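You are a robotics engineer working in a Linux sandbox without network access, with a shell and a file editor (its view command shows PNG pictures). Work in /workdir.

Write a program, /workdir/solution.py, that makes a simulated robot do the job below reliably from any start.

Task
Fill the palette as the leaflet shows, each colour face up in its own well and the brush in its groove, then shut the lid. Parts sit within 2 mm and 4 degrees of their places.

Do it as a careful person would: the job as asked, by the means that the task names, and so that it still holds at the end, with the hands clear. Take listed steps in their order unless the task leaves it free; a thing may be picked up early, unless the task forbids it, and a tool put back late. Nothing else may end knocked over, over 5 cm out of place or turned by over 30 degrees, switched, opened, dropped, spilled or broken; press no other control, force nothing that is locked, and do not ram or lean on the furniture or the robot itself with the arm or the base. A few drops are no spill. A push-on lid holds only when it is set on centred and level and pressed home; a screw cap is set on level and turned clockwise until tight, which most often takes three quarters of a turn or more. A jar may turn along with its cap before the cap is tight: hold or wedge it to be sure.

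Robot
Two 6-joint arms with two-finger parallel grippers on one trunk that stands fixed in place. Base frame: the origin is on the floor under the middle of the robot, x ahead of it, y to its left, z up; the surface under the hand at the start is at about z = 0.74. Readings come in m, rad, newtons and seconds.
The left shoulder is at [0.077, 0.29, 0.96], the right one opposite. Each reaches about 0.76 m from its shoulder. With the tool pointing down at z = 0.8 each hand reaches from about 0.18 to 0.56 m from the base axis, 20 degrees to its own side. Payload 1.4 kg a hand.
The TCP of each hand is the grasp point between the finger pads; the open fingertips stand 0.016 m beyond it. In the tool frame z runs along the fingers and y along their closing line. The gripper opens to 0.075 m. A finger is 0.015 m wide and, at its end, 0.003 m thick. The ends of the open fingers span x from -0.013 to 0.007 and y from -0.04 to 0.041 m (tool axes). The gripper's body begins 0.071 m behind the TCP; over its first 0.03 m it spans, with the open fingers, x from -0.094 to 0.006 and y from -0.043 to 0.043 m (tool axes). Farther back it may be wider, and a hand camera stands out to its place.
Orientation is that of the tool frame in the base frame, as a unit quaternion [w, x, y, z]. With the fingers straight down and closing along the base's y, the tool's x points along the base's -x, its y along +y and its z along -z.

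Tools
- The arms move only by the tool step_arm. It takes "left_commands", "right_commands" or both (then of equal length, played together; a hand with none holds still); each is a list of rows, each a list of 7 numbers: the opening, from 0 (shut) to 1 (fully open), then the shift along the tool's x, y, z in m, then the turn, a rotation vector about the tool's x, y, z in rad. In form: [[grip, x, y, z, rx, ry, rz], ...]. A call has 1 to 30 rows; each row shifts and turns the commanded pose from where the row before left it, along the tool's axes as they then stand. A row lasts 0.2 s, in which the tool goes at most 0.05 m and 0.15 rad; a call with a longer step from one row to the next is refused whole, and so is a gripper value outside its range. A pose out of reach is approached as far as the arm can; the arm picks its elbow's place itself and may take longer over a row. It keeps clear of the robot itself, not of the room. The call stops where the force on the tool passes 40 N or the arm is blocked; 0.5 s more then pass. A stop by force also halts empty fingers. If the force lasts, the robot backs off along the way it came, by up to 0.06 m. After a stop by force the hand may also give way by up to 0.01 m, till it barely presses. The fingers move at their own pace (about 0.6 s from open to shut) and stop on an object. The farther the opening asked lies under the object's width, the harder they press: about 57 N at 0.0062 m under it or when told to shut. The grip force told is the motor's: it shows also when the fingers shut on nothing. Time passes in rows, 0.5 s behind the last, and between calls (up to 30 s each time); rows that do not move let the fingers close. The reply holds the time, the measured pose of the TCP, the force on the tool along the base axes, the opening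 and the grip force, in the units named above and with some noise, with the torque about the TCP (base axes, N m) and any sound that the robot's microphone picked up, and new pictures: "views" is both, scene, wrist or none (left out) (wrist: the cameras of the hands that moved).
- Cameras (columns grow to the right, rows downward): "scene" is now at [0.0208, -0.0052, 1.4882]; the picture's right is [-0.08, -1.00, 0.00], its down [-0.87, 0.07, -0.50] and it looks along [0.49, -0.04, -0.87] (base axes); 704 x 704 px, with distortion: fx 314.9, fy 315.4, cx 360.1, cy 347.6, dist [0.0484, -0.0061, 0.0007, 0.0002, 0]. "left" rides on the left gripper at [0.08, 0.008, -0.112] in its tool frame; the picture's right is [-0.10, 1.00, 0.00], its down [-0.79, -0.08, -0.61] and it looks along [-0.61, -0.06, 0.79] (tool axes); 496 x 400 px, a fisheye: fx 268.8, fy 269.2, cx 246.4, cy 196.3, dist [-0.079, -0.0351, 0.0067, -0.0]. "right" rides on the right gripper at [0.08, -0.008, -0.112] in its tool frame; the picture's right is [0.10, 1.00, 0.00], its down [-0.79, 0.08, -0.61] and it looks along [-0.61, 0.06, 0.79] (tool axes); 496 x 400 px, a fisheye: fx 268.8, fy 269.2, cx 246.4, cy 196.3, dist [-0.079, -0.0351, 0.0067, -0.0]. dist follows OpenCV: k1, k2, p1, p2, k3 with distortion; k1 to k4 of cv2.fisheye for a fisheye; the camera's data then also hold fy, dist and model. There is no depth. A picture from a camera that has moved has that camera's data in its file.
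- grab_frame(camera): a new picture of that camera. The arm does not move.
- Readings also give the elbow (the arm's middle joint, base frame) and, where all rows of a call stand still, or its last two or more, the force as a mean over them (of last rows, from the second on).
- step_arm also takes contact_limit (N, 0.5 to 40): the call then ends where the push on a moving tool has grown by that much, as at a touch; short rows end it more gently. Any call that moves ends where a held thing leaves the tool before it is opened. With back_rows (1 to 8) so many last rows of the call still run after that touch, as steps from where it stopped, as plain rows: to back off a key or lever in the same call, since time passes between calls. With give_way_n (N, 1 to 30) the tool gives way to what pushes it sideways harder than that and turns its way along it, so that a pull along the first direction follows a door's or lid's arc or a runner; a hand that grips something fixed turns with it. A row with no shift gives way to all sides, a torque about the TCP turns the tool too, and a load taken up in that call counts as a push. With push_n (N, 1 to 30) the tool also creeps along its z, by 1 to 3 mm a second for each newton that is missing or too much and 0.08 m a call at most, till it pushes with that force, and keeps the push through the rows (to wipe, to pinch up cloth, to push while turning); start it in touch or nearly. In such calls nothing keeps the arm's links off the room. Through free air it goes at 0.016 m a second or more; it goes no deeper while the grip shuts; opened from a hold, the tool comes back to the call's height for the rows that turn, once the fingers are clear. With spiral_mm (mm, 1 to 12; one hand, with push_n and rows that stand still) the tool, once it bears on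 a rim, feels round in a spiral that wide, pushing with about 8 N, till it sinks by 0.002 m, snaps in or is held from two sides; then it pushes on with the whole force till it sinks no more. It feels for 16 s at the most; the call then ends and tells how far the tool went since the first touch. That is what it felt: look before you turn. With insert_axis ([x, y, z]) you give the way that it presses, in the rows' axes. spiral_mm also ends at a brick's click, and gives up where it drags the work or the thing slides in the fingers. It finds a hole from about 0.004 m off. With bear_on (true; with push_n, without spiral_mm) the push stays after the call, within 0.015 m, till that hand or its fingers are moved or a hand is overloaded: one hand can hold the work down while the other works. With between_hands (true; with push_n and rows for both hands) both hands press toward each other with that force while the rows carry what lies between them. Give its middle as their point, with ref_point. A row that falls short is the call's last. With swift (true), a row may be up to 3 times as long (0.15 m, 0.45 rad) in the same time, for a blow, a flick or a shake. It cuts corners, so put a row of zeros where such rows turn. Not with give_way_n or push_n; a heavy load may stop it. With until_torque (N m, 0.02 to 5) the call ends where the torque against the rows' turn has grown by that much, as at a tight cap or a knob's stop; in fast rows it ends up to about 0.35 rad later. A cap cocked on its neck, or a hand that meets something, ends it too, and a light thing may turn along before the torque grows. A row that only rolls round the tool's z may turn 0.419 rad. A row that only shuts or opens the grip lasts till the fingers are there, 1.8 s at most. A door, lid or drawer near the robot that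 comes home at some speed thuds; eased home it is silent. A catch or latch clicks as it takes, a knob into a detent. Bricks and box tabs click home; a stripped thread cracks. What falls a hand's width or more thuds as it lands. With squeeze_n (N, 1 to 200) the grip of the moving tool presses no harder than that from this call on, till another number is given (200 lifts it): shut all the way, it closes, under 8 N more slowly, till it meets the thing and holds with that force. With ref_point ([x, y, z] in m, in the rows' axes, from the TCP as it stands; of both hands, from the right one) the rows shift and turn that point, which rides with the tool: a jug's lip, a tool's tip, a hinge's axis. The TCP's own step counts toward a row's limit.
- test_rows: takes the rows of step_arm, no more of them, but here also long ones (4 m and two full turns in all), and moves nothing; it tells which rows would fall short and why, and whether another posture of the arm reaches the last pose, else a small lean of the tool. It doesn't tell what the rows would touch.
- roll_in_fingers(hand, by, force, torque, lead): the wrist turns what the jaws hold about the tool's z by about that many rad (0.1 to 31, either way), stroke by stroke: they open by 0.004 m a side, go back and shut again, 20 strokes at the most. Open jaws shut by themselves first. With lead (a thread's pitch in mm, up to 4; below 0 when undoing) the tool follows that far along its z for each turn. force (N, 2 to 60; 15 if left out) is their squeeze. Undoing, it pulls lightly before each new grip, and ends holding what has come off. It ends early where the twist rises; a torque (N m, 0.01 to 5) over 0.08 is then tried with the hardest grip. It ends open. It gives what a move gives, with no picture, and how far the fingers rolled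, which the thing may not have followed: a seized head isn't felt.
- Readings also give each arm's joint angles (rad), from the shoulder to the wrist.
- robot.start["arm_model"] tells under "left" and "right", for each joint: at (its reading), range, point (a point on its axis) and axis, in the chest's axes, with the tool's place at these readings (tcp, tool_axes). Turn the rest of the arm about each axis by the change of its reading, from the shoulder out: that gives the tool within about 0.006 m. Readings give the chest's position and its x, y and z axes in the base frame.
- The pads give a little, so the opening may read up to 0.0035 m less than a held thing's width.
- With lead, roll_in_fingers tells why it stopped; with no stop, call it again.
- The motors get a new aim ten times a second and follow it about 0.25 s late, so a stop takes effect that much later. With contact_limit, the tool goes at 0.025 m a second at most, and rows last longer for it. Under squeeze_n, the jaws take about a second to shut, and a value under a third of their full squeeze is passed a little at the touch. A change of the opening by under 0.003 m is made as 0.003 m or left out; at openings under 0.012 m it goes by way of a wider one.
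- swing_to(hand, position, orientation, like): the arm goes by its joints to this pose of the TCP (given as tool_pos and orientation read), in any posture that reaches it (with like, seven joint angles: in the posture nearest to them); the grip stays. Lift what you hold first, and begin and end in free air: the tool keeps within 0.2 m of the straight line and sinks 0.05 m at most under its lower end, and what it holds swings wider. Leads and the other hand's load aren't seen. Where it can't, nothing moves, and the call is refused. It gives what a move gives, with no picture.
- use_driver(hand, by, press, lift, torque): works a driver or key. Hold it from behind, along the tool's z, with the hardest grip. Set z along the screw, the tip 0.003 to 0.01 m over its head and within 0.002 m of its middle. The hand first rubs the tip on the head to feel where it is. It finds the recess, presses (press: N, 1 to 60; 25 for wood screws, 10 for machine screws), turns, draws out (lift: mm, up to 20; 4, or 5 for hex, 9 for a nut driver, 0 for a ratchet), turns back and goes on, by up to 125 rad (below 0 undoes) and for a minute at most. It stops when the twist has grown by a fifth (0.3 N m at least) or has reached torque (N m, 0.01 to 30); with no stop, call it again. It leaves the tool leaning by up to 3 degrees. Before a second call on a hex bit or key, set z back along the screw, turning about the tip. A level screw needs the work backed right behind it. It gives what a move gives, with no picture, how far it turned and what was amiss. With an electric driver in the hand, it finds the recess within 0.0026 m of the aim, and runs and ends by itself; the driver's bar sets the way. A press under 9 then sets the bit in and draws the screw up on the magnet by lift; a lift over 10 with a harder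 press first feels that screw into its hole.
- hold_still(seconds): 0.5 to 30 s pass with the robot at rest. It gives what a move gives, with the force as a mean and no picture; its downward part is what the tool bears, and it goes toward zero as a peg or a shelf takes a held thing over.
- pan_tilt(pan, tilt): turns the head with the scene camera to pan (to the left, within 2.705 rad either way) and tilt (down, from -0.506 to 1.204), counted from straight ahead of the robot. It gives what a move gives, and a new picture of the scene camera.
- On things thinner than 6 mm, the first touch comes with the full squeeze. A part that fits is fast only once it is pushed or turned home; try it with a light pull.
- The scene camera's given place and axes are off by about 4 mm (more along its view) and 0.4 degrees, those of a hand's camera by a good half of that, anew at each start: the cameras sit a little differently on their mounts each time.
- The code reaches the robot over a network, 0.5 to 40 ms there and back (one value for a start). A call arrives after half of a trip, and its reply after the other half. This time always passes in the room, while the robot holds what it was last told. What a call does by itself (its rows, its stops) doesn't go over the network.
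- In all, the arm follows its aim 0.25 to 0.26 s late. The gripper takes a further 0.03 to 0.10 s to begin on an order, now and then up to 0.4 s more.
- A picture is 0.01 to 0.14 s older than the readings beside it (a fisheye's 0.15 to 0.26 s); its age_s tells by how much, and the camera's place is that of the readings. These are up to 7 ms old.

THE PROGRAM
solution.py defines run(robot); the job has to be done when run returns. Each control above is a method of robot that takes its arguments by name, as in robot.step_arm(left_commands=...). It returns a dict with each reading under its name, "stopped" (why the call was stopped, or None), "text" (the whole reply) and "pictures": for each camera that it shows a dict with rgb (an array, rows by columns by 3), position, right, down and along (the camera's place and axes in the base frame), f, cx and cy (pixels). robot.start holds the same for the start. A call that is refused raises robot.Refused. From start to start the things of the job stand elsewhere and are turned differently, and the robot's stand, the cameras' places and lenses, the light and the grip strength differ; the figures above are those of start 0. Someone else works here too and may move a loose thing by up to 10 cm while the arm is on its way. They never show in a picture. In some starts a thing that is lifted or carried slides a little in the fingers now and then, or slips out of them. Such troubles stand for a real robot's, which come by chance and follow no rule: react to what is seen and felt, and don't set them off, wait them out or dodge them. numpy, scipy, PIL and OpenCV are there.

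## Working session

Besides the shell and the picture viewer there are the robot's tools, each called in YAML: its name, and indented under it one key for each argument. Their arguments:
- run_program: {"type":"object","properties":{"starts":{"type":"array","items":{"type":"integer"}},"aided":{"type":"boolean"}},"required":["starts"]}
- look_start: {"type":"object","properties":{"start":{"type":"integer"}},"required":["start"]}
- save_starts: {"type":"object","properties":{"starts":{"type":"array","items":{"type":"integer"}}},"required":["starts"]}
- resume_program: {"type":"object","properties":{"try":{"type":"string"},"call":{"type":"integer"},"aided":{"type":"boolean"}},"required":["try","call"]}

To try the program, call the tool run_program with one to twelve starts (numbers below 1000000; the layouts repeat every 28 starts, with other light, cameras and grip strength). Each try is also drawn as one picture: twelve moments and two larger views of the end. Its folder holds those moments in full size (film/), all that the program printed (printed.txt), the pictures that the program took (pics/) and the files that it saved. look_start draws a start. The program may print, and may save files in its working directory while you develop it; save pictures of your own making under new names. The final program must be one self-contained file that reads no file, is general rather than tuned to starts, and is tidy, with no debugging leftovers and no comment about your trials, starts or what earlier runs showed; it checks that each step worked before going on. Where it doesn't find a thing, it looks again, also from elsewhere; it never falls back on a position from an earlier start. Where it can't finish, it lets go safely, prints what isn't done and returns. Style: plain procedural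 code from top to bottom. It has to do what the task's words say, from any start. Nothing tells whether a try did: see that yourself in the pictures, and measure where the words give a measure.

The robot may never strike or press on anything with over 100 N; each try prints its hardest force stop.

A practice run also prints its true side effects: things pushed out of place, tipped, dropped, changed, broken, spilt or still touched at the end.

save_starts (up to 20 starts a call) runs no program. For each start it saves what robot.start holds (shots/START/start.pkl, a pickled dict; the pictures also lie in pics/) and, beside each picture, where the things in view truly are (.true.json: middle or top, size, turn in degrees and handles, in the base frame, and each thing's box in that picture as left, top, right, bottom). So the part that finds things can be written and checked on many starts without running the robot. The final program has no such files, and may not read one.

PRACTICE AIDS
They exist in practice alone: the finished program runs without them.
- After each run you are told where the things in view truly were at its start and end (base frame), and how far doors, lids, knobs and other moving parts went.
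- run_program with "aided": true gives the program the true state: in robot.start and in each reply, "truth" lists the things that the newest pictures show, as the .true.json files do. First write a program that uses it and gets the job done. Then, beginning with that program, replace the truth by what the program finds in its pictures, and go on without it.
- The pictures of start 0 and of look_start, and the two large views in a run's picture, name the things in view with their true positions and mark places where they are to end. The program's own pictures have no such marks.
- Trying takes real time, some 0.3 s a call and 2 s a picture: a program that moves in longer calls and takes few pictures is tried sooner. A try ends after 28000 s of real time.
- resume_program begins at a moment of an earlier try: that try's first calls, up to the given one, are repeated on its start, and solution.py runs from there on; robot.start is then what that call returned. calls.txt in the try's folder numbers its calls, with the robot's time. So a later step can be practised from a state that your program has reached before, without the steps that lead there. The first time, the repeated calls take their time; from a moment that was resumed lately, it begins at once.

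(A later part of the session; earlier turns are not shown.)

```bash
cd /workdir && cat src/a_head.py src/b_see.py
```

```text
"""Fill the make-up palette as its leaflet shows, then shut the lid.

The head camera finds the things roughly. Each grasp and each insertion is then
steered by the hand's own camera, by fitting the known outlines of the parts and
of the wells to its picture, because the arm's readings are too far off for it.
"""
from types import SimpleNamespace

import cv2
import numpy as np
from scipy.sparse.csgraph import dijkstra
from scipy.spatial.transform import Rotation

# ---------------------------------------------------------------- the things

TABLE_Z = 0.74
CASE_HALF = np.array([0.116, 0.060])
CASE_HEIGHT = 0.011
WELL_DEPTH = 0.0055
HINGE_Y = 0.063
LID_LENGTH = 0.126
LID_THICKNESS = 0.008
LID_OPEN = np.radians(108)

# Half lengths of a part, of its coloured face and of its well. A part's frame lies in
# the middle of its face, that of the brush on its axis, so high over its underside.
# It looks the same at all its turns, and can be taken across at all its grip_turns.
# A dip (forward, sideways) is the tilt with which it goes into its well.
ROUND = SimpleNamespace(half=(0.016, 0.016), face=(0.0153, 0.0153), well=(0.0164, 0.0164),
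                        height=0.0075, seated=0.002, lying=0.0115, bite=0.0035,
                        turns=np.radians(np.arange(0, 360, 10)), grip_turns=(0,),
                        dips=((0.19, 0),))
OBLONG = SimpleNamespace(half=(0.024, 0.015), face=(0.0233, 0.0143), well=(0.0245, 0.0155),
                         height=0.0075, seated=0.002, lying=0.0115, bite=0.0035,
                         turns=(0, np.pi), grip_turns=(0, np.pi / 2),
                         dips=((0.11, 0.08), (0.11, -0.08)))
BRUSH = SimpleNamespace(half=(0.070, 0.005), face=(0.047, 0.005), well=(0.0714, 0.006),
                        height=0.005, seated=0.0, lying=0.016, bite=0.003,
                        turns=(0, np.pi), grip_turns=(0,),
                        dips=((0, 0), (0, 0.2), (0, -0.2)))

# What the leaflet shows. Places are in the case's frame: on its top face, with x
# toward the oblong wells and y toward the hinge. Colours are relative to the table's.
LEAFLET = {
    "purple": (2, ROUND, (0.029, 0.036), (0.67, 0.38, 0.85)),
    "red": (2, ROUND, (-0.011, 0.036), (1.01, 0.26, 0.31)),
    "orange": (2, ROUND, (-0.051, 0.036), (1.18, 0.76, 0.55)),
    "pink": (2, ROUND, (-0.091, 0.036), (1.19, 0.77, 0.89)),
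    "brown": (3, ROUND, (0.029, -0.004), (0.64, 0.40, 0.26)),
    "blue": (3, ROUND, (-0.011, -0.004), (0.32, 0.46, 0.94)),
    "teal": (3, ROUND, (-0.051, -0.004), (0.24, 0.78, 0.84)),
    "green": (3, ROUND, (-0.091, -0.004), (0.68, 0.90, 0.53)),
    "yellow": (4, OBLONG, (0.083, -0.004), (1.25, 1.03, 0.53)),
    "cream": (4, OBLONG, (0.083, 0.036), (1.30, 1.22, 1.12)),
    "brush": (5, BRUSH, (0.0, -0.041), (1.19, 0.77, 0.89)),
}
CASE_COLOUR = (1.10, 1.02, 1.08)
WELL_COLOUR = (0.25, 0.24, 0.25)

# ---------------------------------------------------------------- the hand

FULL_OPENING = 0.075
TIP_FRONT, TIP_BACK, TIP_END = 0.007, -0.0036, 0.0142
TIP = np.array([0.005, 0.0, 0.0162])
WRIST = np.array([-0.0435, 0.0, -0.167])
SHOULDER_OFFSET, UPPER_ARM, FOREARM, WRIST_LINK = 0.02, 0.264, 0.2524, 0.0737
WRIST_BEND_LIMIT, WRIST_TURN_LIMIT = 1.775, 2.059
POINTING_DOWN = np.diag([-1.0, 1.0, -1.0])
UP = np.array([0.0, 0.0, 1.0])
MOST_LEAN = np.radians(47)
STOP_OVER_COST = 2.5
CARRY_HEIGHT = 0.036
SQUEEZE = 25
AIM_SCALE = np.array([1, 1, 1, 0.12, 0.15, 0.15])


# ---------------------------------------------------------------- geometry

def turn(vector):
    return cv2.Rodrigues(np.asarray(vector, float))[0]


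def frame(position=(0, 0, 0), axes=None):
    pose = np.eye(4)
    pose[:3, 3] = position
    if axes is not None:
        pose[:3, :3] = axes
    return pose


def flat_frame(x, y, z, yaw=0.0):
    return frame((x, y, z), turn(UP * yaw))


def inverse(pose):
    return frame(-pose[:3, :3].T @ pose[:3, 3], pose[:3, :3].T)


def carry(pose, points):
    return np.asarray(points) @ pose[:3, :3].T + pose[:3, 3]


def shifted(pose, shift):
    return frame(shift) @ pose


def yaw_of(pose):
    return np.arctan2(pose[1, 0], pose[0, 0])


def tilt_of(pose):
    return np.arccos(np.clip(pose[2, 2], -1, 1))


def wrap(angle, period=2 * np.pi):
    return (angle + period / 2) % period - period / 2


def unit(vectors):
    return vectors / (np.linalg.norm(vectors, axis=-1, keepdims=True) + 1e-12)


def box_points(xs, ys, zs):
    return np.array(np.meshgrid(xs, ys, zs), float).reshape(3, -1).T


def outline(shape, half, spacing=0.003):
    """Points on a circle or rectangle round the origin, and their outward normals."""
    if shape is ROUND:
        angles = np.linspace(0, 2 * np.pi, int(2 * np.pi * half[0] / spacing), endpoint=False)
        normals = np.c_[np.cos(angles), np.sin(angles), 0 * angles]
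        return normals * half[0], normals
    points, normals = [], []
    for axis in (0, 1):
        reach = half[1 - axis] - 0.002
        for sign in (-1, 1):
            for along in np.linspace(-reach, reach, int(2 * reach / spacing) + 2):
                points.append(np.eye(3)[axis] * sign * half[axis] + np.eye(3)[1 - axis] * along)
                normals.append(np.eye(3)[axis] * sign)
    return np.array(points), np.array(normals)


def covers(shape, half, x, y):
    if shape is ROUND:
        return np.hypot(x, y) <= half[0]
    return (abs(x) <= half[0]) & (abs(y) <= half[1])


def seat_of(part):
    """Where the part belongs, in the case's frame."""
    return flat_frame(*part.well, part.shape.seated)


# ---------------------------------------------------------------- cameras

def given_camera(picture):
    axes = np.array([picture["right"], picture["down"], picture["along"]], float).T
    u, _, v = np.linalg.svd(axes)
    return frame(picture["position"], u @ v)


def project(view, points):
    """The pixels at which the view shows these points of the base frame."""
    lens = view.picture
    k = lens["dist"]
    x, y, z = carry(inverse(view.camera), points).T
    if lens.get("model") == "fisheye":
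        radius = np.hypot(x, y) + 1e-12
        angle = np.minimum(np.arctan2(radius, z), 1.3)
        scale = angle * np.polyval([k[3], k[2], k[1], k[0], 1], angle ** 2) / radius
        u, v = x * scale, y * scale
    else:
        x, y = x / np.maximum(z, 0.05), y / np.maximum(z, 0.05)
        r2 = np.minimum(x * x + y * y, 4.0)
        scale = np.polyval([k[4], k[1], k[0], 1], r2)
        u = x * scale + 2 * k[2] * x * y + k[3] * (r2 + 2 * x * x)
        v = y * scale + 2 * k[3] * x * y + k[2] * (r2 + 2 * y * y)
    return np.c_[lens["f"] * u + lens["cx"], lens.get("fy", lens["f"]) * v + lens["cy"]]


def sample(image, pixels):
    pixels = pixels.astype(np.float32)
    return cv2.remap(image, pixels[..., 0], pixels[..., 1], cv2.INTER_LINEAR)


def top_view(view, middle, half, pitch):
    """The picture laid onto the level plane through middle: columns along x, rows along y."""
    xs = middle[0] + np.arange(-half[0], half[0], pitch)
    ys = middle[1] + np.arange(-half[1], half[1], pitch)
    pixels = project(view, box_points(xs, ys, [middle[2]])).reshape(len(ys), len(xs), 2)
    return sample(view.rgb, pixels), (sample(view.free, pixels) > 0.99).astype(np.float32), xs, ys


def table_white(view):
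    """The table's colour in this view, taken as the middling hue of its bright part."""
    top, seen, _, _ = top_view(view, (0.42, 0.0, TABLE_Z), (0.24, 0.5), 0.005)
    colours = top[seen > 0]
    level = colours.mean(1)
    plain = np.ptp(colours, axis=1) < 0.35 * level
    bright = plain & (level >= np.percentile(level[plain], 45))
    unclipped = bright & (colours.max(1) < 250)
    use = unclipped if unclipped.sum() > 0.1 * bright.sum() else bright
    return np.median(colours[use] / level[use, None], 0) * np.median(level[bright])


def head_view(picture):
    rgb = picture["rgb"].astype(np.float32)
    view = SimpleNamespace(picture=picture, camera=given_camera(picture), rgb=rgb,
                           free=np.ones(rgb.shape[:2], np.float32), near=False)
    view.rgb = rgb / table_white(view).astype(np.float32)
    return view


def blank_out(free, view, points, margin):
    """Mark what a convex body with these corners hides."""
    hull = cv2.convexHull(np.round(project(view, points) * 8).astype(np.int32))
    cv2.fillConvexPoly(free, hull, 0, shift=3)
    cv2.polylines(free, [hull], True, 0, 2 * margin, shift=3)


def finger_thickness(back):
    return np.interp(back, [0, 0.02, 0.034, 0.08], [0.0022, 0.006, 0.0105, 0.028])


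def finger_rear(back):
    return np.interp(back, [0, 0.02, 0.07, 0.08], [TIP_BACK, -0.0205, -0.075, -0.075])


def finger_points(opening, side, backs):
    """Corners of a finger's sections, so far back from its end, in the tool frame."""
    return np.vstack([box_points([TIP_FRONT, finger_rear(back)],
                                 side * (opening / 2 + np.array([0, finger_thickness(back)])),
                                 [TIP_END - back]) for back in backs])


def hand_view(hand, picture, opening):
    """A hand camera's picture, placed by its calibrated mount, with the gripper masked."""
    tool = given_camera(picture) @ inverse(hand.given_mount)
    rgb = picture["rgb"].astype(np.float32) / hand.white
    view = SimpleNamespace(picture=picture, camera=tool @ hand.mount, tool=tool, rgb=rgb,
                           opening=opening, near=True)
    rows, columns = np.indices(rgb.shape[:2])
    in_lens = np.hypot(columns - picture["cx"], rows - picture["cy"]) < 0.86 * picture["f"]
    view.free = in_lens.astype(np.float32)
    for side in (-1, 1):
        for backs in ((0, 0.02), (0.02, 0.034), (0.034, 0.055, 0.08)):
            blank_out(view.free, view, carry(tool, finger_points(opening, side, backs)), 1)
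    body = box_points([-0.094, 0.008], np.linspace(-0.07, 0.07, 5), [-0.064, -0.13])
    blank_out(view.free, view, carry(tool, body), 2)
    return view


def body_points(shape):
    rim = outline(shape, shape.half)[0] if shape is ROUND else box_points(
        [-shape.half[0], shape.half[0]], [-shape.half[1], shape.half[1]], [0])
    top = shape.height if shape is BRUSH else 0.0
    return np.vstack([rim + UP * top, rim - UP * shape.height])


# ---------------------------------------------------------------- finding things roughly

def hue_and_saturation(rgb):
    rgb = np.asarray(rgb, np.float32)
    a = rgb[..., 0] - (rgb[..., 1] + rgb[..., 2]) / 2
    b = 0.866 * (rgb[..., 1] - rgb[..., 2])
    return np.degrees(np.arctan2(b, a)), np.hypot(a, b) / (rgb.mean(-1) + 0.02)


def likeness(view, rgb, part):
    """From 0 to 1, how much each pixel looks like the part's colour."""
    hue, saturation = hue_and_saturation(rgb)
    own_hue, own_saturation = hue_and_saturation(part.colour)
    level = rgb.mean(-1) / np.mean(part.colour)
    if part.name == "cream":
        warm = (rgb[..., 0] - rgb[..., 2]) / (rgb.mean(-1) + 0.02)
        return (np.interp(level, [0.55, 0.9], [0, 1]) * np.interp(saturation, [0.3, 0.4], [1, 0])
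                * np.interp(warm, [-0.03, 0.08], [0.6, 1]))
    fits = np.interp(abs(wrap(hue - own_hue, 360)), [10, 19], [1, 0])
    fits *= np.interp(saturation / own_saturation, [0.35, 0.6, 1.9, 2.5], [0, 1, 1, 0])
    if view.near:
        return fits * np.interp(level, [0.12, 0.25], [0, 1])
    return fits * np.interp(level, [0.5, 0.7, 1.35, 1.7], [0.15, 1, 1, 0])


def stencil_grid(radius, pitch, yaw):
    steps = np.arange(-int(radius / pitch) - 1, int(radius / pitch) + 2) * pitch
    x, y = np.meshgrid(steps, steps)
    return x * np.cos(yaw) + y * np.sin(yaw), y * np.cos(yaw) - x * np.sin(yaw)


def slide(image, stencil):
    return cv2.filter2D(image.astype(np.float32), -1, stencil.astype(np.float32),
                        borderType=cv2.BORDER_CONSTANT)


def spot_part(view, part, middle, half, yaws, skip=None):
    """Best match of the part's shape and colour near middle, as (score, pose)."""
    shape = part.shape
    pitch = 0.0015 if view.near else 0.002
    border = shape.half[0] + 0.01
    top, seen, xs, ys = top_view(view, middle, np.add(half, border), pitch)
    like = likeness(view, top, part) * seen
    allowed = (abs(xs - middle[0]) <= half[0]) & (abs(ys - middle[1]) <= half[1])[:, None]
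    if skip is not None:
        allowed &= ~skip(*np.meshgrid(xs, ys))
    best = (0.0, None)
    for yaw in ([0.0] if shape is ROUND else yaws):
        x, y = stencil_grid(np.hypot(*shape.face) + 0.012, pitch, yaw)
        inside = covers(shape, np.subtract(shape.face, 0.001), x, y)
        around = covers(shape, np.add(shape.face, 0.008), x, y)
        around &= ~covers(shape, np.add(shape.face, 0.002), x, y)
        score = slide(like, inside) / np.maximum(slide(seen, inside), 0.6 * inside.sum())
        score -= slide(like, around) / np.maximum(slide(seen, around), 0.3 * around.sum())
        score = cv2.GaussianBlur(score, (0, 0), 0.7) * allowed
        row, column = np.unravel_index(score.argmax(), score.shape)
        if score[row, column] > best[0]:
            best = (score[row, column], flat_frame(xs[column], ys[row], middle[2], yaw))
    return best


def spot_case(view, parts, middle, half, yaws, free=None):
    """Best correlation with a drawing of the case as it should be now, as (score, pose)."""
    pitch = 0.003
    masked = SimpleNamespace(**{**vars(view), "free": view.free if free is None else free})
    top, seen, xs, ys = top_view(masked, middle, np.add(half, 0.13), pitch)
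    top = cv2.split(top * seen[..., None])
    squares = sum(channel ** 2 for channel in top)
    allowed = (abs(xs - middle[0]) <= half[0]) & (abs(ys - middle[1]) <= half[1])[:, None]
    best = (0.0, None)
    for yaw in yaws:
        x, y = stencil_grid(np.hypot(*CASE_HALF), pitch, yaw)
        area = covers(OBLONG, CASE_HALF, x, y)
        drawing = np.ones(x.shape + (3,)) * CASE_COLOUR
        for part in parts:
            dx, dy = x - part.well[0], y - part.well[1]
            drawing[covers(part.shape, part.shape.well, dx, dy)] = WELL_COLOUR
            if part.placed:
                drawing[covers(part.shape, part.shape.face, dx, dy)] = part.colour
        drawing = cv2.split(cv2.GaussianBlur(drawing, (0, 0), 0.7) * area[..., None])
        count = np.maximum(slide(seen, area), 1)
        shared = 0
        spread_top = slide(squares, area)
        spread_drawing = slide(seen, sum(channel ** 2 for channel in drawing))
        for real, drawn in zip(top, drawing):
            sum_real, sum_drawn = slide(real, area), slide(seen, drawn)
            shared = shared + slide(real, drawn) - sum_real * sum_drawn / count
            spread_top -= sum_real ** 2 / count
            spread_drawing -= sum_drawn ** 2 / count
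        score = shared / np.sqrt(np.maximum(spread_top, 1) * np.maximum(spread_drawing, 1))
        score *= allowed * np.minimum(count / (0.45 * area.sum()), 1)
        row, column = np.unravel_index(score.argmax(), score.shape)
        if score[row, column] > best[0]:
            best = (score[row, column], flat_frame(xs[column], ys[row], middle[2], yaw))
    return best


# ---------------------------------------------------------------- fitting outlines

def edge_set(points, normals, signal, free, weight=1.0, signed=True):
    """Outline points at which the colour, weighed by signal, falls along the normals."""
    return SimpleNamespace(points=points, normals=normals, signal=np.float32(signal), free=free,
                           weight=weight, signed=signed)


def find_edges(view, pose, edges, reach):
    """Look across each outline point for the steepest step.

    Gives the points that the view shows, with the step's pixel, direction and weight.
    """
    points = carry(pose, edges.points)
    normals = edges.normals @ pose[:3, :3].T
    at = project(view, points)
    facing = np.where(abs(edges.normals[:, 2:]) < 1e-6, pose[:3, 2], points - view.camera[:3, 3])
    tangent = unit(project(view, points + 1e-4 * unit(np.cross(facing, normals))) - at)
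    across = np.c_[tangent[:, 1], -tangent[:, 0]]
    across *= np.sign(((project(view, points + 1e-4 * normals) - at) * across).sum(1))[:, None]
    steps = np.arange(-reach - 1, reach + 1.01, 0.25)
    line = at[:, None] + steps[:, None] * across[:, None]
    profile = sum(sample(view.rgb, line + side * tangent[:, None]) for side in (-0.7, 0, 0.7)) / 3
    fall = (profile[:, :-6] - profile[:, 6:]) @ edges.signal
    fall = fall if edges.signed else abs(fall)
    open_line = sample(edges.free, line)[:, 3:-3] > 0.5
    fall = fall * open_line
    steps = steps[3:-3]
    index = np.arange(len(at))
    peak = np.clip(fall.argmax(1), 1, len(steps) - 2)
    before, top, after = (fall[index, peak + shift] for shift in (-1, 0, 1))
    fine = np.clip(0.5 * (before - after) / np.minimum(before - 2 * top + after, -1e-9), -1, 1)
    found = at + (steps[peak] + 0.25 * fine)[:, None] * across
    shown = open_line[:, abs(steps) <= 1].all(1)
    if not shown.any():
        return edges.points[shown], found[shown], across[shown], top[shown]
    strong = np.clip(top / max(np.percentile(top[shown], 75), 0.03) * 2 - 0.4, 0, 1)
    strong *= (top >= before) & (top >= after)
    return edges.points[shown], found[shown], across[shown], (strong * edges.weight)[shown]


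def fit_pose(view, pose, edge_sets, reaches, slack=(0.02, 0.02, 0.02, 0.1, 0.1, 0.3)):
    """Move pose until its outlines lie on the picture's edges, as (pose, share that do).

    edge_sets(pose) lists the outlines. slack is the doubt of the first pose: shifts
    along and turns about its own axes.
    """
    first, stiffness, share = pose, 1 / np.square(slack), 0.0
    for reach in reaches:
        found = [find_edges(view, pose, edges, reach) for edges in edge_sets(pose)]
        points, pixels, across, strength = (np.concatenate(column) for column in zip(*found))
        if np.count_nonzero(strength) < 8:
            return pose, 0.0
        for scale in np.array([0.5, 0.3, 0.2, 0.2]) * reach:
            at = project(view, carry(pose, points))
            miss = ((pixels - at) * across).sum(1)
            slope = np.array([((project(view, carry(pose, points + 1e-5 * axis)) - at) * across).sum(1)
                              for axis in np.eye(3)]).T / 1e-5
            slope = np.c_[slope, np.cross(points, slope)]
            weight = strength / (1 + (miss / scale) ** 2) ** 2 / (0.5 * reach) ** 2 / 0.3
            moved = inverse(first) @ pose
            moved = np.r_[moved[:3, 3], Rotation.from_matrix(moved[:3, :3]).as_rotvec()]
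            step = np.linalg.solve(slope.T @ (slope * weight[:, None]) + np.diag(stiffness),
                                   slope.T @ (miss * weight) - stiffness * moved)
            pose = pose @ frame(step[:3], turn(step[3:]))
        share = np.mean((abs(miss) < 0.8) & (strength > 0))
    return pose, share


def colour_signal(part):
    """Weights of red, green and blue that tell the part's face from all greys."""
    if part.name == "cream":
        return np.array([0.8, 0.3, -0.7])
    return unit(np.array(part.colour) - np.mean(part.colour))


def part_edges(view, part, pose, free, weight=1.0):
    """The part's outlines in its own frame."""
    shape = part.shape
    if shape is not BRUSH:
        return [edge_set(*outline(shape, shape.face, 0.0015), colour_signal(part), free, weight)]
    eye = carry(inverse(pose), view.camera[:3, 3])
    toward = unit(eye * [0, 1, 1])
    beside = np.cross([1, 0, 0], toward)
    radius, reach = shape.face[1], shape.face[0]
    along = np.outer(np.arange(-reach + 0.004, reach - 0.003, 0.002), [1, 0, 0])
    sets = [edge_set(along + side * radius * beside, np.tile(side * beside, (len(along), 1)),
                     colour_signal(part), free, weight) for side in (-1, 1)]
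    arc = radius * np.array([np.cos(a) * toward + np.sin(a) * beside for a in np.linspace(-0.5, 0.5, 5)])
    for end in (-1, 1):
        sets.append(edge_set(arc + [end * reach, 0, 0], np.tile([end, 0.0, 0.0], (len(arc), 1)),
                             (0.1, -0.7, 0.9), free, weight))
    return sets


def fit_part(view, part, pose, reaches, slack=(0.02, 0.02, 0.02, 0.05, 0.05, 0.3)):
    slack = np.array(slack)
    if part.shape is ROUND:
        slack[5] = 1e-4
    if part.shape is BRUSH:
        slack[3] = 1e-4
    return fit_pose(view, pose, lambda now: part_edges(view, part, now, view.free), reaches, slack)


def fit_case(view, parts, pose, reaches, free=None):
    """Fit the empty wells, the case's rim and, less trusted, the parts that are in."""
    free = view.free if free is None else free

    def edge_sets(now):
        beside_parts, sets = free.copy(), []
        for part in parts:
            if part.placed:
                seat = seat_of(part)
                blank_out(beside_parts, view, carry(now @ seat, body_points(part.shape)), 1)
                for edges in part_edges(view, part, now @ seat, free, 0.1):
                    edges.points = carry(seat, edges.points)
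                    sets.append(edges)
        for part in parts:
            if not part.placed:
                points, normals = outline(part.shape, part.shape.well)
                sets.append(edge_set(points + [*part.well, 0], normals, (-0.4, -0.3, -0.3), beside_parts))
        rim = outline(OBLONG, CASE_HALF, 0.005)
        return sets + [edge_set(*rim, (0.7, -0.1, 0.2), beside_parts, 0.4)]

    return fit_pose(view, pose, edge_sets, reaches)


def finger_edges(opening, free):
    """The outlines of the fingers' ends as their camera sees them, in the tool frame."""
    points, normals = [], []
    for side in (-1, 1):
        for back in np.arange(0.002, 0.034, 0.001):
            outer = np.polyval([253.6, -10.04, 0.288, 0.0022], back)
            points.append([TIP_FRONT, side * (opening / 2 + outer), TIP_END - back])
            normals.append([0, side, 0.2])
            if back < 0.02:
                points.append([np.polyval([8.9, -1, TIP_BACK], back), side * opening / 2, TIP_END - back])
                normals.append([0, -side, 0.01])
        for outer in (0.0008, 0.0011, 0.0014):
            points.append([TIP_FRONT, side * (opening / 2 + outer), TIP_END])
            normals.append([0, 0, 1])
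    return [edge_set(np.array(points), np.array(normals), (-0.4, -0.3, -0.3), free)]


def fit_mount(hand, view):
    """Where the camera truly sits on the gripper, as (mount, share of the outline that fits)."""
    dark = SimpleNamespace(**{**vars(view), "rgb": np.log(view.rgb + 0.25)})
    edges = finger_edges(view.opening, np.ones_like(view.free))
    tool, share = fit_pose(dark, view.tool, lambda now: edges, (9, 7, 5, 3, 2, 1.5, 1.5),
                           (0.01, 0.01, 0.01, 0.001, 0.001, 0.001))
    return inverse(tool) @ view.camera, share
```

```bash
cd /workdir && cat src/c_plan.py src/d_move.py
```

```text
# ---------------------------------------------------------------- reach and room
# An aim is (x, y, z, yaw, lean, roll) of the fingertips. Yaw is the way from the hand's
# camera to the fingers, lean tips the fingers that way, roll tips them sideways.

def aim_poses(aims):
    aims = np.atleast_2d(aims)
    poses = np.tile(np.eye(4), (len(aims), 1, 1))
    poses[:, :3, :3] = Rotation.from_euler("ZYX", aims[:, 3:] * [1, -1, 1]).as_matrix() @ POINTING_DOWN
    poses[:, :3, 3] = aims[:, :3] - poses[:, :3, :3] @ TIP
    return poses


def aim_of(hand, pose):
    yaw, lean, roll = Rotation.from_matrix(pose[:3, :3] @ POINTING_DOWN).as_euler("ZYX")
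    tip = carry(pose, TIP)
    return unwound(hand, np.r_[tip, yaw, -lean, roll])


def unwound(hand, aims):
    """The same aims with their yaw counted from the way in which the arm reaches out."""
    aims = np.array(aims, float)
    outward = np.arctan2(aims[..., 1] - hand.shoulder[1], aims[..., 0] - hand.shoulder[0])
    aims[..., 3] = outward + wrap(aims[..., 3] - outward)
    return aims


def spare_reach(hand, poses):
    """How far each pose lies within the arm's limits, in m; a radian counts as 0.1 m."""
    axes = poses[:, :3, :3]
    wrist = poses[:, :3, 3] + axes @ WRIST - hand.shoulder
    outward = unit(wrist * [1, 1, 0])
    sideways = np.einsum("ni,nij->nj", np.cross(UP, outward), axes)
    pitch = np.arctan2((outward * axes[:, :, 2]).sum(1), -axes[:, 2, 2])
    radial = np.hypot(wrist[:, 0], wrist[:, 1]) - SHOULDER_OFFSET - WRIST_LINK * np.sin(pitch)
    height = wrist[:, 2] + WRIST_LINK * np.cos(pitch)
    span = np.hypot(radial, height)
    bend = np.arccos(np.clip((span ** 2 + FOREARM ** 2 - UPPER_ARM ** 2) / (2 * span * FOREARM), -1, 1))
    wrist_bend = np.arctan2(height, radial) - bend - pitch + np.pi / 2
    wrist_turn = abs(np.arctan2(sideways[:, 0], sideways[:, 1]))
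    return np.min([UPPER_ARM + FOREARM - span, span - 0.14, 0.1 * (WRIST_BEND_LIMIT - wrist_bend),
                   0.1 * (WRIST_TURN_LIMIT - wrist_turn)], 0)


def hull_points(opening):
    """Points all over the gripper, its camera and the wrist, in the tool frame."""
    fingers = [finger_points(opening, side, np.arange(0, 0.081, 0.016)) for side in (-1, 1)]
    body = box_points(np.linspace(-0.094, 0.008, 6), np.linspace(-0.046, 0.046, 5), [-0.068, -0.085, -0.101])
    camera = box_points([0.062, 0.097], [-0.024, 0, 0.024], [-0.095, -0.13])
    stalk = box_points([0.0, 0.02, 0.04], [-0.012, 0.012], [-0.11, -0.14])
    motor = np.vstack([outline(ROUND, (0.033, 0.033), 0.025)[0] + [WRIST[0], 0, z]
                       for z in np.arange(-0.12, -0.23, -0.025)])
    return np.vstack([*fingers, body, camera, stalk, motor])


def lid_frame(angle):
    """The lid in the case's frame: x along the hinge, y away from it, z out of its inner face."""
    return frame((0, HINGE_Y, 0), turn([np.pi - angle, 0, 0]))


def lid_room(case, poses, points):
    """For each pose of the tool, the gap between these points of it and the lid."""
    middle = case.pose @ lid_frame(case.lid) @ frame((0, LID_LENGTH / 2, -LID_THICKNESS / 2))
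    relative = (inverse(middle) @ poses).astype(np.float32)
    inside = relative[:, :3, :3] @ np.float32(points.T) + relative[:, :3, 3:]
    half = np.float32([CASE_HALF[0], LID_LENGTH / 2, LID_THICKNESS / 2])[:, None]
    return np.sqrt(np.square(np.maximum(abs(inside) - half, 0)).sum(1).min(1))


def awkwardness(hand, case, poses, opening):
    """A cost for working in each pose; infinite out of reach or too near the lid."""
    spare = np.minimum(spare_reach(hand, poses), spare_reach(hand, shifted(poses, 0.02 * UP)))
    room = lid_room(case, poses, hull_points(opening))
    lean = np.arccos(np.clip(-poses[:, 2, 2], -1, 1))
    cost = (lean / 0.45) ** 2 + (lean / 0.65) ** 8
    cost += (np.maximum(0.035 - room, 0) / 0.013) ** 2 + (np.maximum(0.028 - spare, 0) / 0.011) ** 2
    # Leaning brings the camera low, so it should then hang toward the robot, over bare table.
    cost += np.maximum(lean - 0.4, 0) * 8 * poses[:, 1, 0] ** 2
    return np.where((spare > 0.002) & (room > 0.004) & (lean < MOST_LEAN), cost, np.inf)


def grasp_of(shape, grip_turn, lean):
    """A way to hold a part: the tool's pose in the part's frame, and the width in the jaws."""
    return SimpleNamespace(tool=aim_poses([0, 0, -shape.bite, grip_turn, lean, 0])[0], turn=grip_turn,
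                           width=2 * shape.half[0 if grip_turn else 1])


def best_lying(hand, case, shape, grasp, pose):
    """How best to take or leave a part that lies at pose, as (cost, its turned pose)."""
    turned = np.array([pose @ flat_frame(0, 0, 0, angle) for angle in shape.turns])
    costs = awkwardness(hand, case, turned @ grasp.tool, grasp.width + 0.014)
    return costs.min(), turned[costs.argmin()]


def dipped(part, grasp, entry, offset):
    """The part's pose in the case's frame: over its well, turned by angle, then tilted.

    The dip and the offset count forward and to the left as the hand faces.
    """
    angle, dip = entry
    facing = flat_frame(*part.well, 0, angle + grasp.turn)
    return facing @ frame(offset, turn([dip[1], -dip[0], 0])) @ flat_frame(0, 0, 0, -grasp.turn)


def best_entry(hand, part, grasp, favoured=None):
    """How best to bring the part into its well, as (cost, (angle, dip))."""
    entries = [(angle, dip) for angle in part.shape.turns for dip in part.shape.dips]
    poses = np.array([dipped(part, grasp, entry, (0, 0, part.shape.height)) for entry in entries])
    costs = awkwardness(hand, hand.case, hand.case.pose @ poses @ grasp.tool, grasp.width + 0.004)
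    best = np.argmin(costs - [entry == favoured for entry in entries])
    return costs[best], entries[best]


def plan_transfer(job, part):
    """Choose hand and grasp, as (hand, grasp, whether the part is first set down again).

    A choice that has failed for this part costs a little more each time.
    """
    choices = [(hand, grasp_of(part.shape, grip_turn, lean)) for hand in job.hands
               for grip_turn in part.shape.grip_turns for lean in np.radians(np.arange(-5, 36, 5))]
    taking = np.array([best_lying(hand, job.case, part.shape, grasp, part.pose)[0] for hand, grasp in choices])
    taking += [0.7 * part.failed.count(index) for index in range(len(choices))]
    entering = np.array([best_entry(hand, part, grasp)[0] for hand, grasp in choices])
    stop_over = taking.min() + entering.min() + STOP_OVER_COST < np.min(taking + entering)
    costs = taking if stop_over else taking + entering
    part.failed.append(costs.argmin())
    job.dev_costs = np.round([np.min(taking + entering), taking.min(), entering.min()], 1)  #DEV
    return (*choices[costs.argmin()], stop_over) if np.isfinite(costs.min()) else None


def stand_off(hand, case, pose, opening, rise):
    """A pose so far above this one, and aside if the lid or the arm's reach calls for it."""
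    steps = np.arange(-0.04, 0.041, 0.01)
    shifts = box_points(steps, steps, [rise])
    poses = np.array([shifted(pose, shift) for shift in shifts])
    lack = np.maximum(0.034 - lid_room(case, poses, hull_points(opening)), 0)
    lack += 2 * np.maximum(0.014 - spare_reach(hand, poses), 0)
    return poses[np.argmin(lack + 0.2 * np.linalg.norm(shifts[:, :2], axis=1))]


def aims_between(start, goal, pace):
    count = int(np.linalg.norm((goal - start) * AIM_SCALE) / pace) + 1
    return np.linspace(start, goal, count + 1)[1:]


def find_route(hand, case, start, goal, points):
    """Aims that lead from start to goal within reach and clear of the lid, or None."""
    def margins(aims):
        poses = aim_poses(aims)
        return np.c_[lid_room(case, poses, points), spare_reach(hand, poses)]

    def passable(a, b):
        aims = aims_between(a, b, 0.012)
        wanted = np.array([0.035, 0.012])
        for end, margin in zip((start, goal), at_ends):
            away = np.linalg.norm((aims - end) * AIM_SCALE, axis=1)[:, None]
            wanted = np.minimum(wanted, margin - 0.003 + away * [0.15, 0.03])
        return (margins(aims) >= wanted).all()

    at_ends = margins([start, goal])
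    ways = box_points([-0.09, -0.04, 0, 0.04], [-0.08, -0.04, 0, 0.04, 0.08], [0])
    vias = [end + np.r_[way, 0, 0, 0] for end in (start, goal) for way in ways if way.any()]
    for x, y, share in box_points([0.28, 0.35], np.linspace(-0.36, 0.36, 9), [0, 0.5, 1]):
        vias.append(np.r_[x, y, (start + share * (goal - start))[2:]])
    vias = np.array(vias)
    nodes = np.vstack([start, goal, vias[(margins(vias) > [0.03, 0.008]).all(1)]])
    lengths = np.linalg.norm((nodes[:, None] - nodes) * AIM_SCALE, axis=2) + 0.02
    passed = set()
    while True:
        toward_goal = dijkstra(lengths, indices=1, return_predecessors=True)[1]
        if toward_goal[0] < 0:
            return None
        path = [0]
        while path[-1] != 1:
            path.append(toward_goal[path[-1]])
        for leg in zip(path, path[1:]):
            if leg not in passed and not passable(*nodes[list(leg)]):
                lengths[leg] = lengths[leg[::-1]] = np.inf
                break
            passed.add(leg)
        else:
            return nodes[path]


def plan_lid_push(hand, case, along):
    """Aims by which the shut fingers lead the lid down from behind, as (cost, aims).

    They bear on it near its free edge, so far along the hinge.
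    """
    points = np.vstack([hull_points(0), *(finger_points(0, side, np.arange(0, 0.08, 0.004)) for side in (-1, 1))])
    gaps, leans, _ = box_points(np.arange(0.002, 0.06, 0.003), np.radians(np.arange(0, 61, 5)), [0]).T
    total, path = 0.0, []
    for angle in np.linspace(case.lid, 0, 13):
        lid = SimpleNamespace(pose=case.pose, lid=angle)
        tips = carry(case.pose @ lid_frame(angle), np.c_[0 * gaps + along, 0 * gaps + LID_LENGTH - 0.018,
                                                         -LID_THICKNESS - gaps])
        outward = np.arctan2(*(tips - hand.shoulder).T[1::-1])
        aims = np.c_[tips, outward, leans, 0 * leans]
        poses = aim_poses(aims)
        spare = np.minimum(spare_reach(hand, poses), spare_reach(hand, shifted(poses, 0.03 * UP)))
        costs = gaps / 0.03 + leans ** 2 + (np.maximum(0.035 - spare, 0) / 0.015) ** 2
        too_low = (leans > MOST_LEAN) & (tips[:, 2] < TABLE_Z + 0.07)
        costs[(lid_room(lid, poses, points) < 0.0005) | (spare < 0) | too_low] = np.inf
        total += costs.min()
        path.append(aims[costs.argmin()])
    return total, np.array(path)
# ---------------------------------------------------------------- moving

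def read_hand(hand, reply):
    w, x, y, z = reply[hand.name + "_orientation"]
    hand.reading = frame(reply[hand.name + "_tool_pos"], Rotation.from_quat([x, y, z, w]).as_matrix())
    hand.opening = reply[hand.name + "_opening"]
    hand.force = np.array(reply[hand.name + "_ft_force"])


def new_hand(start, name, side):
    hand = SimpleNamespace(name=name, side=side, white=np.ones(3, np.float32),
                           shoulder=np.add(start["chest position"], [0.06, 0.3 * side, 0]),
                           grip=FULL_OPENING, held=None, grasp=None, view=None, case=None, heard="")
    read_hand(hand, start)
    hand.command = hand.reading
    hand.mount = hand.given_mount = inverse(hand.reading) @ given_camera(start["pictures"][name])
    return hand


def between(start, goal, pace):
    """Poses from start to goal, no farther apart than pace or than a row may turn."""
    step = inverse(start) @ goal
    spin = Rotation.from_matrix(step[:3, :3]).as_rotvec()
    count = int(max(np.linalg.norm(step[:3, 3]) / pace, np.linalg.norm(spin) / 0.14)) + 1
    return [start @ frame(step[:3, 3] * i / count, turn(spin * i / count)) for i in range(1, count + 1)]


def move(job, hand, poses=(), grip=None, pace=0.03, rest=0, look=False, **options):
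    """Lead the tool through these poses; gives the reason if it was stopped on the way."""
    hand.grip = hand.grip if grip is None else min(grip, FULL_OPENING)
    steps = []
    for goal in poses:
        for pose in between(hand.command, goal, pace):
            step = inverse(hand.command) @ pose
            # The robot reads four decimals, so the command is tracked with the same rounding.
            steps.append(np.r_[step[:3, 3], Rotation.from_matrix(step[:3, :3]).as_rotvec()].round(4))
            hand.command = hand.command @ frame(steps[-1][:3], turn(steps[-1][3:]))
    steps += [np.zeros(6)] * max(rest, 2 * look, not steps)
    rows = [[hand.grip / FULL_OPENING, *step.tolist()] for step in steps]
    stopped = None
    while rows and not stopped:
        batch, rows = rows[:30], rows[30:]
        views = {"views": "wrist"} if look and not rows else {}
        reply = job.robot.step_arm(**{hand.name + "_commands": batch}, **views, **options)
        read_hand(hand, reply)
        stopped = reply["stopped"] or ("out of reach" if "out of reach" in reply["text"] else None)
        hand.heard += " ".join(line for line in reply["text"].splitlines() if line.startswith("heard"))
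        dev_call(hand, reply, options)  #DEV
    if stopped:
        hand.command = hand.reading
    if look:
        pictures = reply.get("pictures") or job.robot.grab_frame(camera=hand.name)["pictures"]
        hand.view = hand_view(hand, pictures[hand.name], hand.opening)
        dev_view(hand)  #DEV
    return stopped


def travel(job, hand, case, goal, **options):
    """Go to the pose goal round the lid; tells whether the tool got there."""
    points = hull_points(max(hand.opening, options.get("grip", 0)))
    if hand.held:
        points = np.vstack([points, carry(inverse(hand.grasp.tool), body_points(hand.held.shape))])
    route = find_route(hand, case, aim_of(hand, hand.command), aim_of(hand, goal), points)
    if route is None:
        say("NO ROUTE", aim_of(hand, hand.command).round(3), aim_of(hand, goal).round(3))  #DEV
        return False
    dev_note("route", route=route)  #DEV
    pace = 0.022 if hand.held else 0.032
    aims = np.vstack([aims_between(a, b, pace) for a, b in zip(route, route[1:])])
    return not move(job, hand, aim_poses(aims), pace=0.04, **options)


def settle(job, hand, goal, slack, tries=10):
    """Bring the tool's reading within slack (sideways, up or down) of goal.

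    The joints stick and then jump, so the command is nudged until they come to rest well.
    Gives the reason if the arm was stopped.
    """
    position = hand.command[:3, 3] + 0.7 * (goal[:3, 3] - hand.reading[:3, 3])
    twist = Rotation.from_matrix(goal[:3, :3] @ hand.reading[:3, :3].T).as_rotvec()
    axes = turn(twist * (np.linalg.norm(twist) > 0.012)) @ hand.command[:3, :3]
    position += (hand.command[:3, :3] - axes) @ TIP - (hand.reading[:3, :3] - goal[:3, :3]) @ TIP * 0.7
    SETTLE.append(0)  #DEV
    for _ in range(tries):
        stopped = move(job, hand, [frame(position, axes)], pace=0.01)
        miss = carry(goal, TIP) - carry(hand.reading, TIP)
        SETTLE[-1] += 1  #DEV
        if stopped or (np.hypot(*miss[:2]) < slack[0] and abs(miss[2]) < slack[1]):
            return stopped
        position = position + np.clip(0.6 * miss, -0.003, 0.003)
    return None


def relax(job, hand, share=0.5):
    """Take some strain out of the joints, so that they do not jump at the next touch."""
    move(job, hand, [shifted(hand.command, share * (hand.reading[:3, 3] - hand.command[:3, 3]))])


def touch_down(job, hand, shift, deepest):
    """Shift the tool, then lower it in small steps; tells whether something stopped it lightly."""
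    if move(job, hand, [shifted(hand.command, shift)], pace=0.004):
        return False
    for _ in range(int(deepest / 0.003)):
        height = carry(hand.reading, TIP)[2]
        if move(job, hand, [shifted(hand.command, -0.003 * UP)], pace=0.002):
            return False
        pressing = hand.reading[2, 3] - hand.command[2, 3] > 0.005
        if pressing and height - carry(hand.reading, TIP)[2] < 0.0007:
            return True
    return False


def back_off(job, hand, case, **options):
    """Rise from the work to carrying height."""
    slack = hand.reading[:3, 3] - hand.command[:3, 3]
    unstrained = shifted(hand.command, slack)
    clear = stand_off(hand, case, unstrained, hand.opening, CARRY_HEIGHT)
    return not move(job, hand, [shifted(unstrained, 0.016 * UP), clear], pace=0.008, **options)


def park(job, hand):
    """Put the hand out of the head camera's way; it stays low while it holds something."""
    now = aim_of(hand, hand.command)
    aim = np.array([0.25, 0.45 * hand.side, 0.93, 0.5 * hand.side, 0, 0])
    if hand.held:
        aim = np.array([0.29, 0.42 * hand.side, now[2], 0.5 * hand.side, *now[4:]])
    if np.linalg.norm((aim - now) * AIM_SCALE) < 0.01:
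        return
    if not (job.case and travel(job, hand, job.case, aim_poses(aim)[0])):
        now = aim_of(hand, hand.command)
        raised = now + [0, 0, max(aim[2] - now[2], 0), 0, 0, 0]
        move(job, hand, aim_poses(np.vstack([aims_between(now, raised, 0.03), aims_between(raised, aim, 0.03)])))
```

```bash
cd /workdir && cat src/e_look.py
```

```text
# ---------------------------------------------------------------- looking

def find_case_from_head(job):
    """The case's pose in the head camera's newest picture, or None."""
    searches = [((0.45, 0, TABLE_Z + CASE_HEIGHT), (0.25, 0.4), np.radians(np.arange(0, 360, 5)))]
    if job.case:
        searches.insert(0, (job.case.pose[:3, 3], (0.012, 0.012), [yaw_of(job.case.pose)]))
    for search in searches:
        score, pose = spot_case(job.scene, job.parts, *search)
        say("head case %.2f" % score) if score < 0.75 else None  #DEV
        if score > (0.6 if search is searches[-1] else job.case_score - 0.1):
            job.case_score = score
            pose = fit_case(job.scene, job.parts, pose, (3, 2, 1.5))[0]
            return flat_frame(*pose[:2, 3], TABLE_Z + CASE_HEIGHT, yaw_of(pose))
    return None


def on_placed_parts(job, case):
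    """A test for the places at which parts already sit, so that they are not taken for another."""
    def test(x, y):
        x, y, _ = carry(inverse(case.pose), np.stack([x, y, 0 * x + case.pose[2, 3]], -1)).T
        return sum((np.hypot(x - part.well[0], y - part.well[1]) < 0.014
                    for part in job.parts if part.placed), 0 * x).T > 0
    return test


def find_part_from_head(job, part):
    """The part's pose in the head camera's newest picture, or None."""
    level = TABLE_Z + part.shape.lying
    yaws, skip = np.radians(np.arange(0, 180, 7.5)), on_placed_parts(job, job.case)
    score, pose = spot_part(job.scene, part, (0.43, 0, level), (0.25, 0.6), yaws, skip)
    if part.pose is not None:
        near_score, near_pose = spot_part(job.scene, part, (*part.pose[:2, 3], level), (0.03, 0.03), yaws, skip)
        if near_score + 0.25 > score:
            score, pose = near_score + 0.1, near_pose
    say("head", part.name, "%.2f" % score, None if pose is None else pose[:2, 3].round(3))  #DEV
    return pose if score > 0.35 else None


def survey(job, part=None):
    """Park the hands and find the case, and the part if one is named, with the head camera."""
    for hand in job.hands:
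        park(job, hand)
    for pan, tilt in ((0.0, 1.0), (0.35, 0.9), (-0.35, 0.9), (0.0, 1.2)):
        job.scene = head_view(job.robot.pan_tilt(pan=pan, tilt=tilt)["pictures"]["scene"])
        dev_scene(job.scene)  #DEV
        pose = find_case_from_head(job)
        if pose is None:
            continue
        if not job.case or not close_to(pose, job.case.pose, 0.008, 0.06):
            say("case at", pose[:2, 3].round(3), np.degrees(yaw_of(pose)).round())  #DEV
            job.case = SimpleNamespace(pose=pose, lid=LID_OPEN)
            for hand in job.hands:
                hand.case = job.case
        if part is None:
            return True
        pose = find_part_from_head(job, part)
        if pose is not None:
            part.pose = pose
            return True
    return False


def close_to(pose, other, distance, angle, period=2 * np.pi):
    return (np.linalg.norm(pose[:2, 3] - other[:2, 3]) < distance
            and abs(wrap(yaw_of(pose) - yaw_of(other), period)) < angle)


def calibrate(job, hand):
    """Measure the hand camera's white and its true place on the gripper.

    The brightest of several pictures shows the dark fingers against a light ground.
    """
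    brightest = 0
    for index, (y, yaw) in enumerate(((0.05, -0.6), (0.25, -0.9), (0.12, 0.1), (0.36, 0.6), (-0.03, -1.1))):
        pose = aim_poses([0.29, y * hand.side, 0.9, yaw * hand.side, 0.05, 0])[0]
        if not travel(job, hand, job.case, pose, grip=FULL_OPENING, look=True):
            continue
        if np.isscalar(brightest):
            hand.white = table_white(hand.view).astype(np.float32)
        view = hand_view(hand, hand.view.picture, hand.opening)
        view.rgb = brightest = np.maximum(brightest, view.rgb)
        mount, share = fit_mount(hand, view)
        say("mount", hand.name, six(inverse(hand.given_mount) @ mount), "%.2f" % share)  #DEV
        if share > 0.6:
            hand.mount = mount
        if share > 0.8 and index >= 2:
            break
    park(job, hand)


def on_ray(view, seen, point, normal=None):
    """The pose slid along the camera's ray into a plane through point.

    A pan's bearing is seen much better than its distance. Without a normal the distance is kept.
    """
    eye = view.camera[:3, 3]
    ray = seen[:3, 3] - eye
    normal = ray if normal is None else normal
    return frame(eye + ray * ((point - eye) @ normal) / (ray @ normal), seen[:3, :3])


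def track_part(hand, part, guess):
    """The part's pose in the hand's newest picture, where it is near guess; else None."""
    for reaches in ((5, 3, 1.5, 1.5), (12, 8, 5, 3, 1.5, 1.5)):
        pose, share = fit_part(hand.view, part, guess, reaches)
        dev_note("part", pose=pose, name=part.name, share=share)  #DEV
        if share > 0.7:
            return pose
    say("LOST TRACK", part.name, "%.2f" % share)  #DEV
    return None


def see_part(job, hand, part, guess):
    """Search the hand's newest picture for the part; gives its pose, turned like guess, or None."""
    yaws = yaw_of(guess) + np.radians(np.arange(-20, 21, 5))
    score, pose = spot_part(hand.view, part, guess[:3, 3], (0.045, 0.045), yaws, on_placed_parts(job, hand.case))
    say("spot", part.name, "%.2f" % score)  #DEV
    if score < 0.35:
        return None
    if part.shape is ROUND:
        pose = flat_frame(*pose[:3, 3], yaw_of(guess))
    return track_part(hand, part, pose)


def see_held(hand):
    """Check in the newest picture that the part is still in the jaws, and how it sits there."""
    part, view = hand.held, hand.view
    before = view.tool @ inverse(hand.grasp.tool)
    seen = track_part(hand, part, before) if hand.opening > hand.grasp.width - 0.004 else None
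    if seen is None:
        return False
    hand.dev_range = (np.linalg.norm(seen[:3, 3] - view.camera[:3, 3]) - np.linalg.norm(before[:3, 3] - view.camera[:3, 3])) * 1000  #DEV
    if part.shape is not BRUSH:
        seen = on_ray(view, seen, before[:3, 3])
    hand.grasp.tool = inverse(seen) @ view.tool
    return True


def see_case(job, hand, search=False):
    """Bring the hand's idea of the case's pose up to date from its newest picture."""
    view, pose = hand.view, hand.case.pose
    free = view.free.copy()
    if hand.held:
        blank_out(free, view, carry(view.tool @ inverse(hand.grasp.tool), body_points(hand.held.shape)), 2)
    if search:
        yaws = yaw_of(pose) + np.radians(np.arange(-8, 9, 4))
        score, pose = spot_case(view, job.parts, pose[:3, 3], (0.04, 0.04), yaws, free)
        say("spot case %.2f" % score) if score < 0.7 else None  #DEV
        if score < 0.45:
            return False
    pose, share = fit_case(view, job.parts, pose, (10, 6, 3, 2, 1.5, 1.5) if search else (5, 3, 1.5, 1.5), free)
    dev_note("case", pose=pose, share=share, placed=[p.name for p in job.parts if p.placed])  #DEV
    hand.dev_share = share  #DEV
    if share < 0.6:
        say("case share %.2f" % share)  #DEV
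        return not search and see_case(job, hand, search=True)
    hand.case = SimpleNamespace(pose=pose, lid=hand.case.lid)
    return True


def is_seated(hand, part):
    """Whether the hand's newest picture shows the part level and centred in its well."""
    seat = hand.case.pose @ seat_of(part)
    seen, share = fit_part(hand.view, part, seat, (6, 4, 2, 1.5, 1.5), (0.02, 0.02, 0.02, 0.2, 0.2, 0.2))
    dev_note("part", pose=seen, name=part.name, share=share)  #DEV
    free = inverse(seat) @ seen
    pinned = inverse(seat) @ on_ray(hand.view, seen, seat[:3, 3], seat[:3, 2])
    say("seated?", part.name, "%.2f" % share, six(free), "pinned", (pinned[:2, 3] * 1000).round(2), dev_truth(part))  #DEV
    if part.shape is BRUSH:
        return share > 0.6 and abs(free[0, 3]) < 0.003 and abs(free[1, 3]) < 0.003 and abs(free[2, 0]) < 0.03
    return share > 0.7 and tilt_of(free) < 0.075 and np.hypot(*pinned[:2, 3]) < 0.0018 and free[2, 3] < 0.004


def free_spot(job, part):
    """A bare place in front of the work that both hands reach and on which the part stands out."""
    top, _, xs, ys = top_view(job.scene, (0.32, 0, TABLE_Z), (0.13, 0.34), 0.004)
    top = cv2.medianBlur(top, 5)
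    size = int(2 * (part.shape.half[0] + 0.025) / 0.004)
    window = cv2.getStructuringElement(cv2.MORPH_ELLIPSE, (size, size))
    busy = (cv2.dilate(top, window) - cv2.erode(top, window)).max(-1)
    x, y = np.meshgrid(xs, ys)
    from_case = abs(carry(inverse(job.case.pose), np.stack([x, y, 0 * x], -1))[..., :2]) - CASE_HALF
    costs = 4 * busy + 2 * likeness(SimpleNamespace(near=True), top, part) + 0.3 * hue_and_saturation(top)[1]
    costs += 30 * (np.maximum(0.08 + part.shape.half[0] - from_case.max(-1), 0) + np.maximum(0.29 - x, 0))
    costs += (y / 0.16) ** 2 + ((x - 0.31) / 0.06) ** 2
    row, column = np.unravel_index(costs.argmin(), costs.shape)
    return flat_frame(xs[column], ys[row], TABLE_Z + part.shape.height)
```

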